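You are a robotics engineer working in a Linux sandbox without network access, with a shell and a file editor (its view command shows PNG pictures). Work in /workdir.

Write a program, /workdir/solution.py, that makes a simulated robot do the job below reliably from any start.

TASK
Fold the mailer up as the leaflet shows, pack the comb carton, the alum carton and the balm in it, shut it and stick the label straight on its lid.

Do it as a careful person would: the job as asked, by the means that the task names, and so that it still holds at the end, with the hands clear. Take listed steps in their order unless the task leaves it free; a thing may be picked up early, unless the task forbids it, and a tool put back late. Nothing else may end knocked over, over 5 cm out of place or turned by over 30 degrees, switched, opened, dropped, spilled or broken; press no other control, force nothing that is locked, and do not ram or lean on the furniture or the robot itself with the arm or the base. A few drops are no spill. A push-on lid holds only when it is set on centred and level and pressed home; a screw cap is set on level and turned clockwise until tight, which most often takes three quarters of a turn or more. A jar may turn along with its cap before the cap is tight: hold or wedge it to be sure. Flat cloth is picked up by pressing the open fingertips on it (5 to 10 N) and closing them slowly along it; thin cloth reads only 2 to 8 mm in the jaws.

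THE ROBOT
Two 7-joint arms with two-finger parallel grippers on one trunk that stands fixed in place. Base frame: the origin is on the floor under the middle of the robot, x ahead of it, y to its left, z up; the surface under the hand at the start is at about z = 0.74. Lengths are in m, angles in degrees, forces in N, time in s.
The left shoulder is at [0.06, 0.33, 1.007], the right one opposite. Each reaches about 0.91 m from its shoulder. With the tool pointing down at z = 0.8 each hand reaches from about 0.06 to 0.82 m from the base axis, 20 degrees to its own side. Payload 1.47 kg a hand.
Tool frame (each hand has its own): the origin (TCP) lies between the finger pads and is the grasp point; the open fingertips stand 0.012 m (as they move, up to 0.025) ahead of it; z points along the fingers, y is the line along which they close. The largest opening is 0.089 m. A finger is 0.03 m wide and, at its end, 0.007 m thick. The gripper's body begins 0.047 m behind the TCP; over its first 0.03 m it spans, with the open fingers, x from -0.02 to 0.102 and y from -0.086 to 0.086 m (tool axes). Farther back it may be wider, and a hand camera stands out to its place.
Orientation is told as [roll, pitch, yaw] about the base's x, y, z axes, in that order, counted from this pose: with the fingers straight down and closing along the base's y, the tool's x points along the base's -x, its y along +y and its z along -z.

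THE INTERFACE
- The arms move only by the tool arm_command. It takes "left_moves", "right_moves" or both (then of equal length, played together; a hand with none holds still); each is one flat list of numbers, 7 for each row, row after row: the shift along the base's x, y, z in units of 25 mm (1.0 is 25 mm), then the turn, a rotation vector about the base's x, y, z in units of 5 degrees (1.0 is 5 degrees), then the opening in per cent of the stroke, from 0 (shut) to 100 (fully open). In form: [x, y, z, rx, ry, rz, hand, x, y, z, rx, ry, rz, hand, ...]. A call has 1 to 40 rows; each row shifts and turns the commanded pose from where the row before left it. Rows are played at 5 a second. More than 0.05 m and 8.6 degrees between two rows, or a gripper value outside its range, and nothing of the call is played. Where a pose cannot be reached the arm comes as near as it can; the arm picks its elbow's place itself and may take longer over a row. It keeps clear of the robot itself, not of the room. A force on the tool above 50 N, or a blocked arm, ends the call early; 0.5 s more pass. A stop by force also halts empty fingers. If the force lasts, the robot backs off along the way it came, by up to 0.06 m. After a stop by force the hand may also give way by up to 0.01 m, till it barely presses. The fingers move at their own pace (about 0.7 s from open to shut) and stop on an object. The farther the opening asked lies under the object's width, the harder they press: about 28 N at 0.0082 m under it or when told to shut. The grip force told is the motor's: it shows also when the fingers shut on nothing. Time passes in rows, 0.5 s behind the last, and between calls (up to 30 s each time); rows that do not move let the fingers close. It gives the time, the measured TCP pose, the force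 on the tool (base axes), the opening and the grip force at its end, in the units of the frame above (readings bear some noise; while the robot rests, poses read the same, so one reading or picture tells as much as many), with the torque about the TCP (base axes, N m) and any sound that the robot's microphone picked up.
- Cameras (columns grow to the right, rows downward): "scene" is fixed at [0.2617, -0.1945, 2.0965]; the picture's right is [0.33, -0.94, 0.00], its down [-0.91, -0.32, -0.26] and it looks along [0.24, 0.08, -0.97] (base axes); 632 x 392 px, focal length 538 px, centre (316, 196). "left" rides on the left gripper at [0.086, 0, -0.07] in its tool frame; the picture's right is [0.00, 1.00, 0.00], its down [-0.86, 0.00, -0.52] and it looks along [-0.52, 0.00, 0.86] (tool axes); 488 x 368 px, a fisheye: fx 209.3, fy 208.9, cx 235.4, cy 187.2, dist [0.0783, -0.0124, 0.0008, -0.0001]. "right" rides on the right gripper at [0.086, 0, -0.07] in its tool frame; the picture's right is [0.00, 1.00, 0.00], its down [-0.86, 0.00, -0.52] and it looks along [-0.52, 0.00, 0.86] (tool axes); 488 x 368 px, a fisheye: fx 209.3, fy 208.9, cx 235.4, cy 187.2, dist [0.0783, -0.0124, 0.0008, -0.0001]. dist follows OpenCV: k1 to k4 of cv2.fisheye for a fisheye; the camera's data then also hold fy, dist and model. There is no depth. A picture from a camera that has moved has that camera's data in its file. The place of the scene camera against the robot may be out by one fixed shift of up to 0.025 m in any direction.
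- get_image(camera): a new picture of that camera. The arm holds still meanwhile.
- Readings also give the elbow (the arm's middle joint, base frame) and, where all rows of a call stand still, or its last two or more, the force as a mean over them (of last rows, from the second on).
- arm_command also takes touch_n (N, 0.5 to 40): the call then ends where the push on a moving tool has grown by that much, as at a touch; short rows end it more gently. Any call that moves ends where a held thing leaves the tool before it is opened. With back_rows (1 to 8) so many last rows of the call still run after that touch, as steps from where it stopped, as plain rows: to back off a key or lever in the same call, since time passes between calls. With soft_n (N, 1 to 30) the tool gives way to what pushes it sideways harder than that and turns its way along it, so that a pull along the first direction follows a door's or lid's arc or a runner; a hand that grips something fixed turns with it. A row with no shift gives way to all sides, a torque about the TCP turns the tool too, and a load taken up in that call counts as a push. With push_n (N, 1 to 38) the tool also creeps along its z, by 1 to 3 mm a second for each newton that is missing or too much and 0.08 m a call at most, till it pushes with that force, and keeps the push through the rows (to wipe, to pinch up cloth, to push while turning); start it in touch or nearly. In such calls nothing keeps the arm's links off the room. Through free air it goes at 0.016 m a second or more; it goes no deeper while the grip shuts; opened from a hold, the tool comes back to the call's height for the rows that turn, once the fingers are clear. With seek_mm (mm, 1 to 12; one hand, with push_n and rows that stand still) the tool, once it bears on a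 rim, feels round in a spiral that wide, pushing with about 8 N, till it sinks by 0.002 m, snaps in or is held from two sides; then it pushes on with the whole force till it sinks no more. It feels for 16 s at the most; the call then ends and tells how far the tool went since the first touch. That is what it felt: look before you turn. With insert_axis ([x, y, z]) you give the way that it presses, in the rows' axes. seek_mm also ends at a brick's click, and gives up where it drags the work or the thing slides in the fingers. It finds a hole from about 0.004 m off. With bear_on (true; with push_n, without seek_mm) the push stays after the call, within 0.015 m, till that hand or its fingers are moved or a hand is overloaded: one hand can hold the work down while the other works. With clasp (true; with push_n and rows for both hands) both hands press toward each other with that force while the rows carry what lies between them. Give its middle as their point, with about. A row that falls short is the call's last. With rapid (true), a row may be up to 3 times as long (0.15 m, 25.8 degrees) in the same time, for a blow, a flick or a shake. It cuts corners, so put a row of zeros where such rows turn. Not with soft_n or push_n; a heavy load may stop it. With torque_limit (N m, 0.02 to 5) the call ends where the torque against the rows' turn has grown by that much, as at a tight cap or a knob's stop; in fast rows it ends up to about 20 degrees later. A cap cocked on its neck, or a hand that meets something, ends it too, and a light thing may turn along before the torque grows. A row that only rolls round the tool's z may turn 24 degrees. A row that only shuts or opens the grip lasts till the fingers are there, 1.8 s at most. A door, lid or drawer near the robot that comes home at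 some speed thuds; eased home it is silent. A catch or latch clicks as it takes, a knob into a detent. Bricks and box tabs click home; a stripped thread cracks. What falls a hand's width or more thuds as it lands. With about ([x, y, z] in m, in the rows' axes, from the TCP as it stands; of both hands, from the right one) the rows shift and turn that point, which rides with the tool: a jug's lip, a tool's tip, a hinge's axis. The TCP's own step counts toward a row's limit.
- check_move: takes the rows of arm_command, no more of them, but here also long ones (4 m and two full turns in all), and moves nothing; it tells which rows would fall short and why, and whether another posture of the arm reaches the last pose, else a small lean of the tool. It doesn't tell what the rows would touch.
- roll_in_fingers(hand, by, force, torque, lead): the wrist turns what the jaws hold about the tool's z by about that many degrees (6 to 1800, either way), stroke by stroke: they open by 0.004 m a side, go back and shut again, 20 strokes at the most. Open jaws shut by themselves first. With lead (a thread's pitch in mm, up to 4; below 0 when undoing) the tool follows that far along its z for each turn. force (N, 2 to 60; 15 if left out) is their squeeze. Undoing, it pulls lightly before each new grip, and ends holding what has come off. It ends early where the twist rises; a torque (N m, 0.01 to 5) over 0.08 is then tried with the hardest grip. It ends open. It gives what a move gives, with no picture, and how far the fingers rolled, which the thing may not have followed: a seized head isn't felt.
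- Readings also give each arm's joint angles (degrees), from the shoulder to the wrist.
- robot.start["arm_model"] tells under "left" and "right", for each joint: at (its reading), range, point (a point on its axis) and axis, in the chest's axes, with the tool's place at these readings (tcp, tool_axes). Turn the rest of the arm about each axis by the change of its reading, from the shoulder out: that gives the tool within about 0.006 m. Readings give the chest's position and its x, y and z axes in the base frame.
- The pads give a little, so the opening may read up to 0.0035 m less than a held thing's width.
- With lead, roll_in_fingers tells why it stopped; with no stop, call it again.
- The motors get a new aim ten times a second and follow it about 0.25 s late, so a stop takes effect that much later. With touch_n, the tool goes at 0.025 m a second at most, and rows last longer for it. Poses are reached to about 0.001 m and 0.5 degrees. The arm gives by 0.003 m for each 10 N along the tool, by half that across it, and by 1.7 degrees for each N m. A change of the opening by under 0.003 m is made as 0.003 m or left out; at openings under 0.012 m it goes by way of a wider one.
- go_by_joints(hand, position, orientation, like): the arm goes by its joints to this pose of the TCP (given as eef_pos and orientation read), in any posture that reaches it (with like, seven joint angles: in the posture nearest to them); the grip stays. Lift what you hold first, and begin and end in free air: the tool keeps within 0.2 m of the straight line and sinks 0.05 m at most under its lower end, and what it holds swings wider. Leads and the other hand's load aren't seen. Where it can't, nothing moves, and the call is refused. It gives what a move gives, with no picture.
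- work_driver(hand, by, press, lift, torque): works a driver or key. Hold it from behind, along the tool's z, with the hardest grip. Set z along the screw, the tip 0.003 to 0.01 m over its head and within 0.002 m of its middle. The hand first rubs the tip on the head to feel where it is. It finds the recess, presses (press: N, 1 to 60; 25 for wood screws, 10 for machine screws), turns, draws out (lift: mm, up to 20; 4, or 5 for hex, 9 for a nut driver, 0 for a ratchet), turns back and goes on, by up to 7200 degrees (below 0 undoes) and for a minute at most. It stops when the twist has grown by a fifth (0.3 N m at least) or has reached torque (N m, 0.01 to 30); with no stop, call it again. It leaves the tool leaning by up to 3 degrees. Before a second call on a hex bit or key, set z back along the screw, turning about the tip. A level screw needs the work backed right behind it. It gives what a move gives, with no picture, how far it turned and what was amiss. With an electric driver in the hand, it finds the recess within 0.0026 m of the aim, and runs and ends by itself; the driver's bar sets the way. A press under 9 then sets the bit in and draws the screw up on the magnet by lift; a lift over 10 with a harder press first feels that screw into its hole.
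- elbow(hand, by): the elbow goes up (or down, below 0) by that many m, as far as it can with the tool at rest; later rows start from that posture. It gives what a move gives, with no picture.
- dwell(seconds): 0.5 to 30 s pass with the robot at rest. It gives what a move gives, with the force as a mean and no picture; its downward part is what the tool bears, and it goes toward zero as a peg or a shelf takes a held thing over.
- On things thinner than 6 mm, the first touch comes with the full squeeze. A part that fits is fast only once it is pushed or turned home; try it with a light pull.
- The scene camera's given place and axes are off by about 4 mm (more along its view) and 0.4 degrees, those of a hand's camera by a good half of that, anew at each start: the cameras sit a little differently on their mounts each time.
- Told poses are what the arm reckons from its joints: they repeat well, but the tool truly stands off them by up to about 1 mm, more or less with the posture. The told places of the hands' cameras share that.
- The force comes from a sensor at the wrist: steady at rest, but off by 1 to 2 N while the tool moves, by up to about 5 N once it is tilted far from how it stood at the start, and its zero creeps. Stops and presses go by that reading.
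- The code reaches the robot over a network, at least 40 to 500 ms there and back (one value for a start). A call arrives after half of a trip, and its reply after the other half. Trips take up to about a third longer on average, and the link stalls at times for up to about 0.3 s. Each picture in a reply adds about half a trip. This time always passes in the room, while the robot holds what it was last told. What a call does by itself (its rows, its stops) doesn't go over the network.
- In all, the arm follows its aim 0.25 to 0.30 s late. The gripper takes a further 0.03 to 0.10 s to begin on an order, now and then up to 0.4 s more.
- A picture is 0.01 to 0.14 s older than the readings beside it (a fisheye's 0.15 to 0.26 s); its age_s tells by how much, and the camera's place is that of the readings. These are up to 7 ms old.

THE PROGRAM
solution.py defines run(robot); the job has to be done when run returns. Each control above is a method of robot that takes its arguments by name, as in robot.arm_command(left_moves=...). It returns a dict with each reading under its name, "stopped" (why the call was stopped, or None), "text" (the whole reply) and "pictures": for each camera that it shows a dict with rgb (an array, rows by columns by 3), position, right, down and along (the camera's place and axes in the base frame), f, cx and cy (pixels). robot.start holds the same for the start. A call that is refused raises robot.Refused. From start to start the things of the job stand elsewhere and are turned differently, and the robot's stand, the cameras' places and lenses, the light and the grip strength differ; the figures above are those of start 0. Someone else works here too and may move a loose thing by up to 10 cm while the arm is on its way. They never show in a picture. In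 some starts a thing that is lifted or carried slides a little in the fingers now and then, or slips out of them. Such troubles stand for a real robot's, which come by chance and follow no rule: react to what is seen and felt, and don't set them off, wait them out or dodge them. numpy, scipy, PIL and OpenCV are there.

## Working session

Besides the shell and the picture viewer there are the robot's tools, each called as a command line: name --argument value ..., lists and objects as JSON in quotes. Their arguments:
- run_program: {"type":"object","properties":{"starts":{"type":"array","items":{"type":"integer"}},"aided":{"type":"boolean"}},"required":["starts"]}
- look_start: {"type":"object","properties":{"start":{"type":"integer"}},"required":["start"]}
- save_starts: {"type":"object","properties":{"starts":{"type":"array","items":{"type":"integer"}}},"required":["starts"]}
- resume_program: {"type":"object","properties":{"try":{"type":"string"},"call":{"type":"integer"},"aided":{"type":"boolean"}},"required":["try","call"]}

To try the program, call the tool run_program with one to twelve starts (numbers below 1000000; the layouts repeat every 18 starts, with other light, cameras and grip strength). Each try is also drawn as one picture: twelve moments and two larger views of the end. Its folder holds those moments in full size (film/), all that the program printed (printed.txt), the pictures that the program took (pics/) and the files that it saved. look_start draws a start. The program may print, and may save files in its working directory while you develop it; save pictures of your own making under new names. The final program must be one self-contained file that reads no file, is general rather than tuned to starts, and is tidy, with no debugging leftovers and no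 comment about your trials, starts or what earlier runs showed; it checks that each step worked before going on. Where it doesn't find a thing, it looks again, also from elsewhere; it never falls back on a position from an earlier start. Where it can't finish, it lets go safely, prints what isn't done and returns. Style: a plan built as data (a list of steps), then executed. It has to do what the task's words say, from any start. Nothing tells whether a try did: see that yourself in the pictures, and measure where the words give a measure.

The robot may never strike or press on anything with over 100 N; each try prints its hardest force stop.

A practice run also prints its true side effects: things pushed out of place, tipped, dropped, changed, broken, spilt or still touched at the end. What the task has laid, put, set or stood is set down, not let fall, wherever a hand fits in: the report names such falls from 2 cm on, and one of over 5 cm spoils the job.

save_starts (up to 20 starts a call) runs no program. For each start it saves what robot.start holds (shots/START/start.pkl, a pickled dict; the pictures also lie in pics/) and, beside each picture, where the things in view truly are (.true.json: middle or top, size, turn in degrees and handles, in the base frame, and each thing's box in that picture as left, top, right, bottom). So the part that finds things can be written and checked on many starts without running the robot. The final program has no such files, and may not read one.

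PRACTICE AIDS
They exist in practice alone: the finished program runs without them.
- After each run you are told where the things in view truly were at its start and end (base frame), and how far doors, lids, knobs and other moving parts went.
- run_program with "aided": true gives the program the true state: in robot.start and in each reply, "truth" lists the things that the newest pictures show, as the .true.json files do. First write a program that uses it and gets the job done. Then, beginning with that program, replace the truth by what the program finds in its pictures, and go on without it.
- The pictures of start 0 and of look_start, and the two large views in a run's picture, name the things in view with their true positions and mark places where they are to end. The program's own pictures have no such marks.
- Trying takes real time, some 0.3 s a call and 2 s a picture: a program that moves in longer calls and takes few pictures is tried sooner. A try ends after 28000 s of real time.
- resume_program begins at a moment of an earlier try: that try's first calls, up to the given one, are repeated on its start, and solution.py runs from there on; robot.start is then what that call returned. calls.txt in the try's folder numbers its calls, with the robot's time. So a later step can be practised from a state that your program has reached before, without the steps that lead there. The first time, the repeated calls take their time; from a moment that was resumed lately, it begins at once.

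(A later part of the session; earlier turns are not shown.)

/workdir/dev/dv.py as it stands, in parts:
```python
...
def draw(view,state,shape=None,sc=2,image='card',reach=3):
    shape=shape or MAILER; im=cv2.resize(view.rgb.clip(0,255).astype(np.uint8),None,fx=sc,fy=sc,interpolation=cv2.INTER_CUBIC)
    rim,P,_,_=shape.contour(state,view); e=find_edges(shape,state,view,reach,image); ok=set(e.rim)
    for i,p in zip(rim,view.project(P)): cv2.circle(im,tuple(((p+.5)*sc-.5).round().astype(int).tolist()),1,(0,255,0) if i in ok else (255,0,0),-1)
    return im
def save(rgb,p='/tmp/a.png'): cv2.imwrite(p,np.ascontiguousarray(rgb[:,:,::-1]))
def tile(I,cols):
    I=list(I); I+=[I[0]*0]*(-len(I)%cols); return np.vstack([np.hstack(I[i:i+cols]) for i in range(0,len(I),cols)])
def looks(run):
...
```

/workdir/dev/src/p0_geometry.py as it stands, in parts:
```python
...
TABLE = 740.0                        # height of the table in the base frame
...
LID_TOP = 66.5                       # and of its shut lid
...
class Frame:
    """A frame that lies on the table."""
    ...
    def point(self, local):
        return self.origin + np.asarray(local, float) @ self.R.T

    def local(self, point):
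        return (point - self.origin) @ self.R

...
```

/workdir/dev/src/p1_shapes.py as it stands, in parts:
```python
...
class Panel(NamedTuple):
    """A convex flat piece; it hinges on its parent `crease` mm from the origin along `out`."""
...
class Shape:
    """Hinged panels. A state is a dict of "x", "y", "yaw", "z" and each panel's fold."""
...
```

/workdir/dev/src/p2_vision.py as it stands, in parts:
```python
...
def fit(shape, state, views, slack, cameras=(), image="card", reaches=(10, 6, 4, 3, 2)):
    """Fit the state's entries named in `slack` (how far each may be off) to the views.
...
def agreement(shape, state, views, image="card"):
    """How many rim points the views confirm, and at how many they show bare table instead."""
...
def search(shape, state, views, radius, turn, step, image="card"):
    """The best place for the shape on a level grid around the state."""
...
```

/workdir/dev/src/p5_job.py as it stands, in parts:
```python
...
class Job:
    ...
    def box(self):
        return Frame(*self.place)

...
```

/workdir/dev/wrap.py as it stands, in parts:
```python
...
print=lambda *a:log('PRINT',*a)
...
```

```bash
cd /workdir/dev; cat dv.py; cat last; cat sheet; ls ../runs | tail -5; ls ../runs/059*/pics | tail -20; ./last 059 200 | tail -20; grep -n "touch" ../runs/0[345]*/log.txt | head -3
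```

```text
"""offline: load the program's parts"""
import glob,json,pickle,time,sys
for _f in sorted(glob.glob('/workdir/dev/src/p*.py')): exec(compile(open(_f).read(),_f,'exec'))
def loadpic(path):
    c=json.load(open(path.replace('.png','.json'))); c['rgb']=cv2.imread(path)[:,:,::-1].copy(); return c
def truths(s):
    T={}
    for c in ('scene','left','right'):
        for t in json.load(open(f'/workdir/shots/{s}/pics/000_{c}.true.json'))['things']: T[t['name']]=t
    return T
def draw(view,state,shape=None,sc=2,image='card',reach=3):
    shape=shape or MAILER; im=cv2.resize(view.rgb.clip(0,255).astype(np.uint8),None,fx=sc,fy=sc,interpolation=cv2.INTER_CUBIC)
    rim,P,_,_=shape.contour(state,view); e=find_edges(shape,state,view,reach,image); ok=set(e.rim)
    for i,p in zip(rim,view.project(P)): cv2.circle(im,tuple(((p+.5)*sc-.5).round().astype(int).tolist()),1,(0,255,0) if i in ok else (255,0,0),-1)
    return im
def save(rgb,p='/tmp/a.png'): cv2.imwrite(p,np.ascontiguousarray(rgb[:,:,::-1]))
def tile(I,cols):
    I=list(I); I+=[I[0]*0]*(-len(I)%cols); return np.vstack([np.hstack(I[i:i+cols]) for i in range(0,len(I),cols)])
def looks(run):
    d=glob.glob(f'/workdir/runs/{run}*')[0]; L=pickle.load(open(d+'/dev.pkl','rb'))['looks']; J={}
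    for f in sorted(glob.glob(d+'/pics/*t.json')): J.setdefault(tuple(np.round(1000*np.array(json.load(open(f))['position']),1)),[]).append(f)
    for l in L:
        V=[]
        for e,n in zip(l['eyes'],('left','right')):
            c=Camera.__new__(Camera); c.__dict__.update(l['cameras'][n]); F=J[tuple(np.round(e,1))]; f=F[min(l.setdefault('k',0),len(F)-1)] if len(F)==1 else min(F,key=lambda f:abs(_callof(d,f)-l['n']))
            V.append(View(loadpic(f.replace('.json','.png')),c))
        yield l,V
def _callof(d,f,_c={}):
    if d not in _c:
        N=[int(x.split()[0]) for x in open(d+'/calls.txt') if 'get_image' in x]; P=sorted(x for x in glob.glob(d+'/pics/*.json') if not x.split('/')[-1].startswith('000') and 'true' not in x); _c[d]=dict(zip(P[::-1],N[::-1]))
    return _c[d].get(f,0)
_N={'front':'mailer front wall','back':'mailer back wall','lid':'mailer lid','flap':'mailer tuck flap'}
for _s,_w in ((-1,'left'),(1,'right')):
    for _k,_n in (('front ear','front ear'),('back ear','back ear'),('wing','lid wing'),('outer','outer wall'),('top','wall top'),('inner','inner wall')): _N[_k,_s]=f'mailer {_w} {_n}'
def true_of(l,k): t=l['T'].get(_N[k]); return t and round(t['now'])
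#!/bin/bash
# last N [width]: logs of the newest N runs
for d in $(ls -d /workdir/runs/* | tail -${1:-1}); do echo "# $(basename $d)"; cut -c1-${2:-220} $(find $d -name log.txt); done
#!/usr/bin/env python
import cv2,glob,numpy as np,sys
n=int(sys.argv[1]); cols=int(sys.argv[2]); pat=sys.argv[3] if len(sys.argv)>3 else '*t'; sc=float(sys.argv[4]) if len(sys.argv)>4 else 1
d=sorted(glob.glob('/workdir/runs/*'))[-1]; f=sorted(glob.glob(f'{d}/pics/{pat}.png'))[-n:]; print([x.split('/')[-1] for x in f])
I=[cv2.resize(cv2.imread(x),(int(488*sc),int(368*sc)),interpolation=cv2.INTER_CUBIC) for x in f]; I+=[I[0]*0]*(-len(I)%cols)
cv2.imwrite('/tmp/a.png',np.vstack([np.hstack(I[i:i+cols]) for i in range(0,len(I),cols)]))
055_start17
056_start17
057_start17
058_start17
059_start17
883_left.json
883_left.png
884_right.json
884_right.png
906_left.json
906_left.png
907_right.json
907_right.png
912_right.json
912_right.png
920_right.json
920_right.png
926_left.json
926_left.png
927_right.json
927_right.png
969_left.json
969_left.png
970_right.json
970_right.png
  751 look 108/5 [484,6,-90] err [1.3,-1.0,0.3] bw=90/90 l=1/23 tf=63/88
  757 look 121/2 [484,8,-91] err [0.7,0.6,-0.7] l=1/24 tf=63/88
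  760 wing 6.8 L[-3,-1,1] R[3,-1,20] [484,8,-91] err [0.7,-0.4,-0.7] l=-0/24 tf=63/88 lbe=89/89 llw=172/99
  762 <19 crease_wing @734 [484,8,-91] err [0.7,-0.4,-0.7] l=-1/24 tf=63/88 llw=94/102
   stop 763 stopped in row 1 (right hand): the held thing left the tool; the commanded pose is now the
  774 look 117/4 [484,8,-90] err [0.7,0.4,-0.3] l=-1/23 tf=63/88
  782 look 104/1 [484,8,-90] err [1.3,0.8,-0.3] l=-1/23 tf=63/88
  787 look 129/3 [484,5,-90] err [0.4,-2.0,0.0] l=-1/23 tf=63/88
  790 wing 6.5 L[-3,-1,20] R[2,-1,0] [484,5,-90] err [0.4,-1.0,0.0] l=-0/23 tf=63/88 rlw=172/100
  792 <20 crease_wing @762 [484,5,-90] err [0.4,-1.0,0.0] l=-0/23 tf=63/88 rlw=94/102
   stop 796 stopped in row 1 (left hand): the held thing left the tool; the commanded pose is now the 
  804 look 94/6 [484,5,-90] err [0.3,-0.9,-0.2] l=-1/24 tf=63/87
  814 look 89/3 [485,5,-90] err [0.9,-1.1,-0.5] l=-1/24 tf=63/87
  819 look 106/9 [485,5,-91] err [0.9,0.0,-0.6] l=-1/22 tf=63/88
  842 look 157/0 [485,5,-90] err [0.4,-0.9,0.1] l=92/91 tf=88/88
  842 <21 shut_lid @792 [485,5,-90] err [0.4,-0.9,0.1]
  found label [1,0,0]
  861 look 180/0 [487,5,-90] err [1.7,-1.5,0.2] rfe=89/89
  903 <22 stick_label @842 [486,4,-90] err [0.1,-0.6,0.2]
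END 903 t 1290 max err [1.7,2.0,0.7]
```

```bash
cd /workdir/dev; ./sheet 6 3 '*t' 1.2; sed -n '900,975p' ../runs/059*/calls.txt | cut -c1-110 | head -40
```

```text
['912_right.png', '920_right.png', '926_left.png', '927_right.png', '969_left.png', '970_right.png']
900 1289.1 s arm_command
901 1290.3 s dwell
902 1290.4 s get_image
903 1290.7 s get_image
```

View /tmp/a.png

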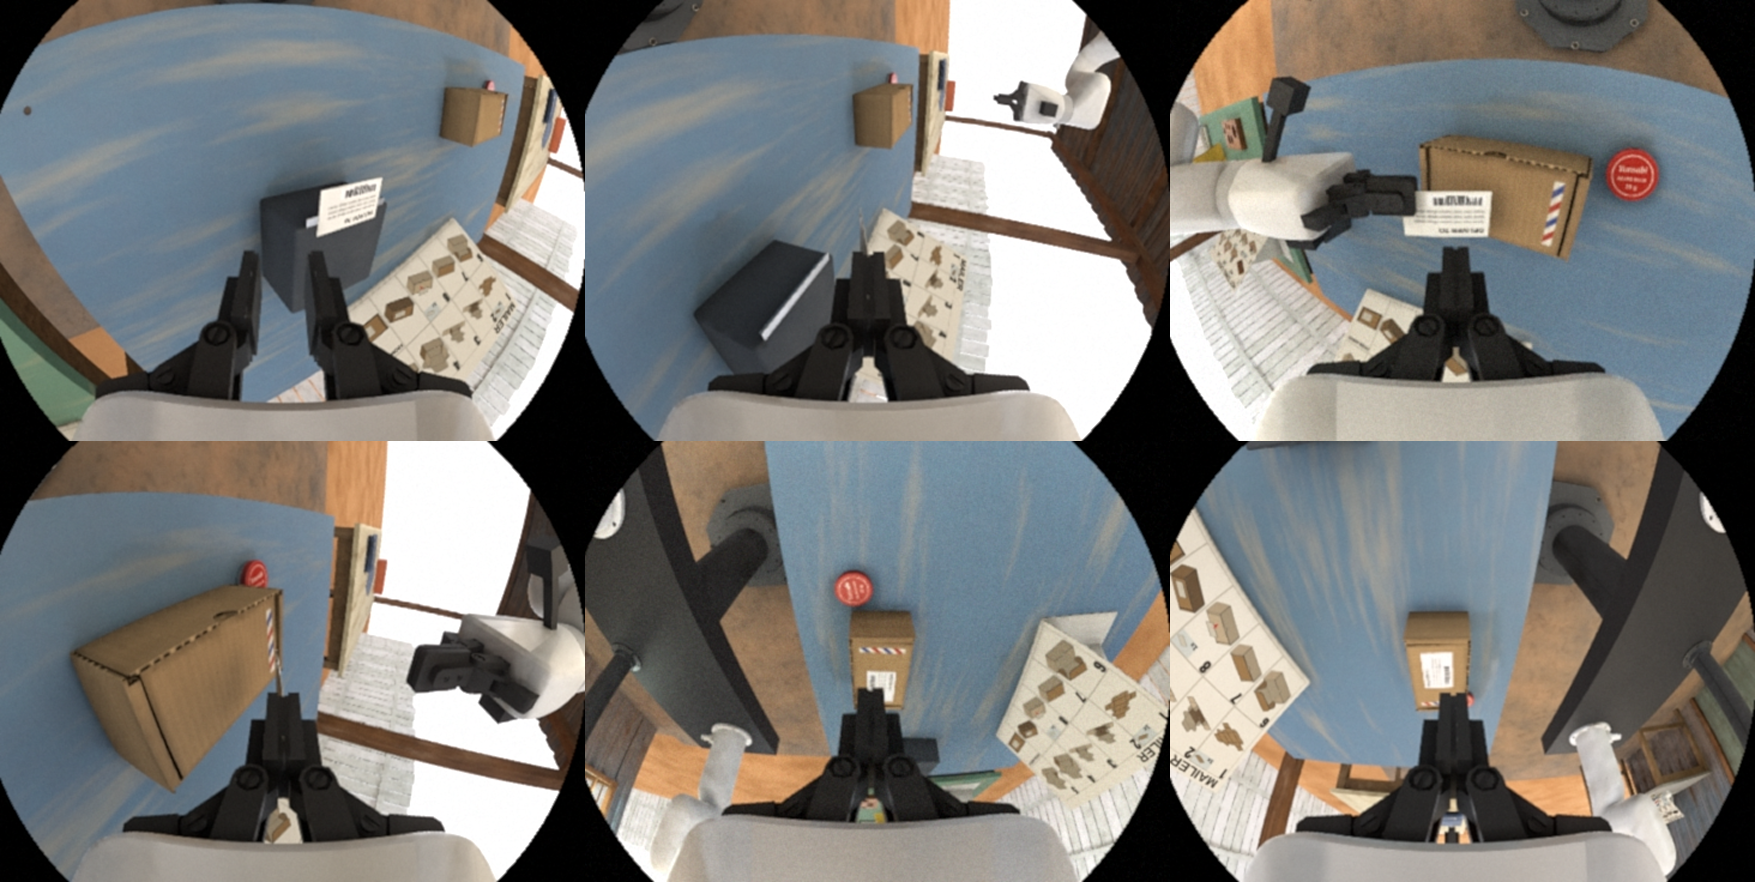

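```bash
cd /workdir/dev; cat > s/t.py <<'E'
from dv import *
LABEL = Shape({"label": Panel([(-38, -22), (38, -22), (38, 22), (-38, 22)], None, -X, -20)}, 0.1, 3)
L=list(looks('059'))[-2:]; I=[]
l,V=L[0]; box=Frame(*[l['after'][k] for k in('x','y','yaw')]); print(l['T'].get('label'))
b0=Frame(*[l['mailer'][k] for k in('x','y','yaw')])
x,y,z=b0.point((19,0,LID_TOP+60))
for dx,dy,dw in ((0,0,0),(6,-6,10),(-5,8,-15)):
    s=dict(x=x+dx,y=y+dy,yaw=b0.yaw+dw,z=z-TABLE,label=-25)
    s=search(LABEL,s,V[:1],12,24,3,'white')
    s,u=fit(LABEL,s,V[:1],dict(x=8,y=8,yaw=15,label=8,z=2),image='white'); print(b0.local(np.array([s['x'],s['y'],TABLE+s['z']])).round(1),round(s['yaw']-b0.yaw,1),round(s['label'],1),{k:round(v,1) for k,v in u.items()},agreement(LABEL,s,V[:1],'white'))
I.append(draw(V[0],s,LABEL,2,'white'))
l,V=L[1]; box=Frame(*[l['after'][k] for k in('x','y','yaw')]); print(l['T'].get('label'))
x,y,z=box.point((20,0,LID_TOP)); s=dict(x=x,y=y,yaw=box.yaw,z=LID_TOP)
s=search(LABEL,s,V,24,30,4,'white')
s,u=fit(LABEL,s,V,dict(x=8,y=8,yaw=15),image='white'); print(s,u,agreement(LABEL,s,V,'white'))
I.append(draw(V[1],s,LABEL,2,'white'))
save(tile(I,2))
E
./py s/t.py
```

```text
{'name': 'label', 'centre': [0.485, -0.017, 0.854], 'size': [0.076, 0.044, 0.0], 'yaw': -90.0, 'tilt': 29, 'foot_top_z': [0.836, 0.873]}
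[ 17.4  -1.2 126.5] 1.1 -27.3 {'x': np.float64(0.6), 'y': np.float64(0.5), 'yaw': np.float64(0.8), 'label': np.float64(1.5), 'z': np.float64(0.9)} (65, np.int64(13))
[ 17.7  -1.2 126.3] 1.6 -26.5 {'x': np.float64(0.6), 'y': np.float64(0.6), 'yaw': np.float64(0.9), 'label': np.float64(1.6), 'z': np.float64(0.9)} (80, np.int64(13))
[ 17.5  -1.1 126.4] 1.1 -27.1 {'x': np.float64(0.6), 'y': np.float64(0.5), 'yaw': np.float64(0.8), 'label': np.float64(1.5), 'z': np.float64(0.9)} (67, np.int64(13))
{'name': 'label', 'centre': [0.487, -0.016, 0.806], 'size': [0.076, 0.044, 0.0], 'yaw': -90.0, 'tilt': 3, 'foot_top_z': [0.805, 0.808]}
{'x': np.float64(487.983668779404), 'y': np.float64(-16.30057149348703), 'yaw': np.float64(-89.98724519794737), 'z': 66.5} {'x': np.float64(0.22024074230086002), 'y': np.float64(0.5715652300255804), 'yaw': np.float64(0.5320707148769716)} (226, np.int64(30))
```

View /tmp/a.png

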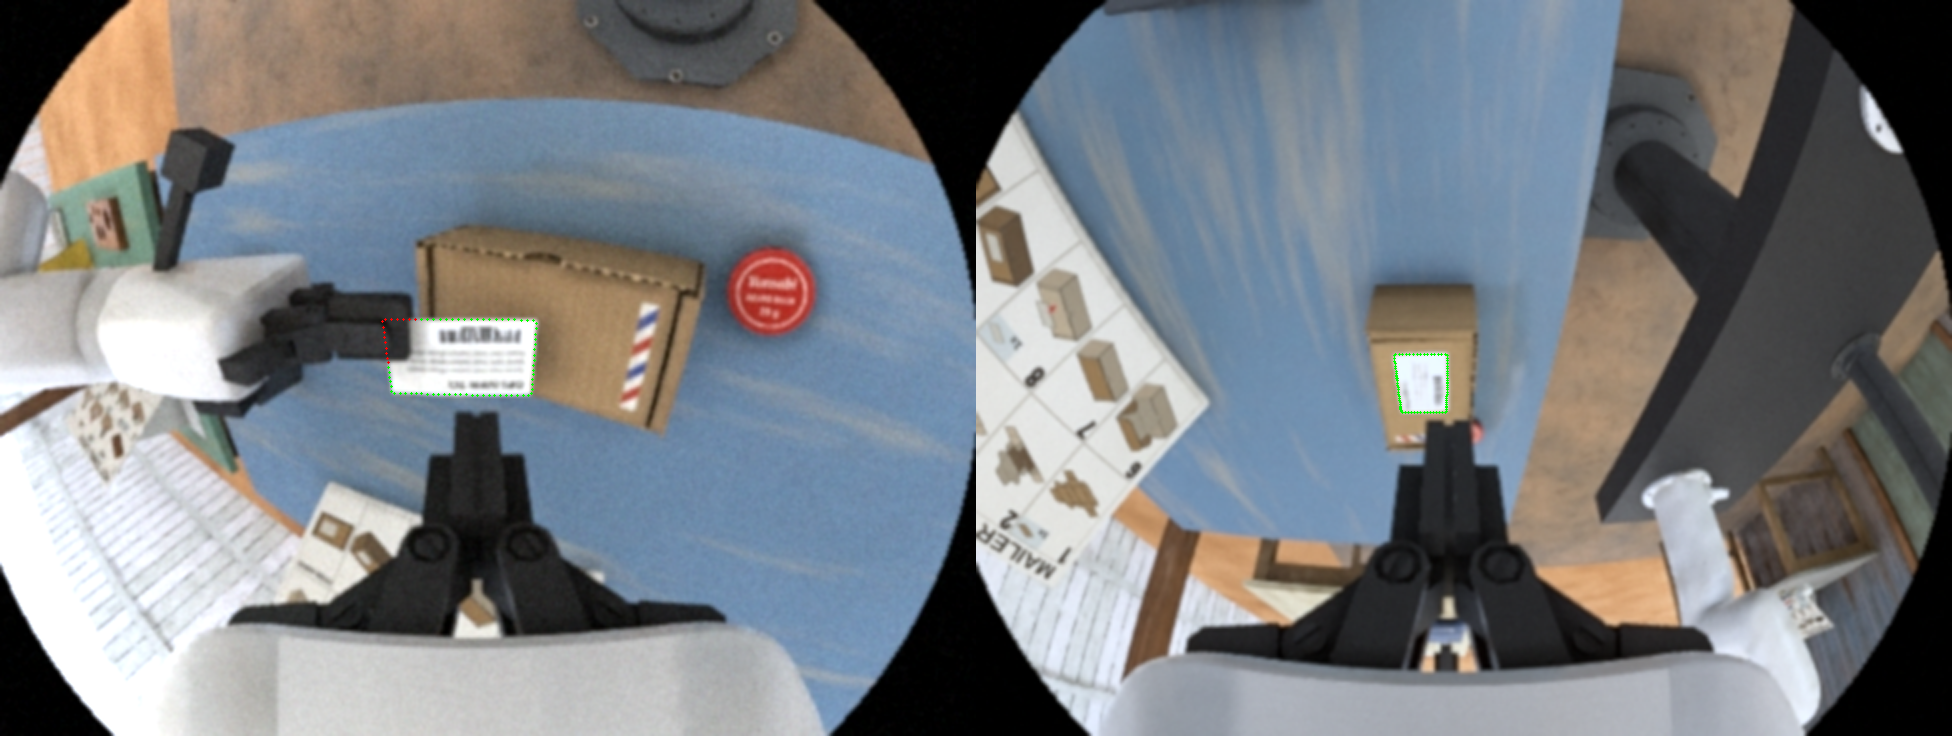

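```bash
cd /workdir/dev; grep -rhi "touch" ../runs/*/printed.txt 2>/dev/null | cut -c1-260 | sort | uniq -c | sort -rn | head -4; grep -h "pack\|found" ../runs/058*/log.txt | head; sed -n '/<14/,/<17/p' ../runs/058*/log.txt | cut -c1-200; cat ed.py
```

```text
      1 touch t 7.8 ([0.528, 0.006, 0.742], -84.0, 0) {'bw': 0.0, 'fw': -0.0, 'lbe': 0.0, 'lfe': 0.0, 'liw': -0.0, 'llw': 0.0, 'low': 0.0, 'lwt': -0.0, 'l': 0.0, 'rfe': 0.0} FL [-1.0, -0.1, 0.1] FR [-1.2, -0.4, -0.1] []
      1     if 'touch_n' not in kw: log('STOP',s.last['stopped'][:200]); s.say(); raise Fail()
  658 <15 pack @621 [478,5,-88] err [-2.6,-1.0,2.1] lfe=89/89
  684 <16 pack @658 [482,6,-90] err [1.4,-0.1,0.0]
  704 <17 pack @684 [483,6,-90] err [1.6,0.0,0.0]
  621 <14 stand_back_wall @593 [477,4,-88] err [0.0,-1.0,-0.0]
  627 look 155/0 [477,4,-88] err [0.1,-0.6,0.1] bw=90/90
  658 <15 pack @621 [478,5,-88] err [-2.6,-1.0,2.1] lfe=89/89
  684 <16 pack @658 [482,6,-90] err [1.4,-0.1,0.0]
  704 <17 pack @684 [483,6,-90] err [1.6,0.0,0.0]
def sub(p,*pairs):
    s=open('/workdir/dev/src/'+p).read()
    for a,b in zip(pairs[::2],pairs[1::2]):
        assert s.count(a)>=1,(p,a); s=s.replace(a,b)
    open('/workdir/dev/src/'+p,'w').write(s)
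def cut(p,a,b,new):
    s=open('/workdir/dev/src/'+p).read(); i=s.index(a); j=s.index(b,i) if b else len(s)
    open('/workdir/dev/src/'+p,'w').write(s[:i]+new+s[j:])
```

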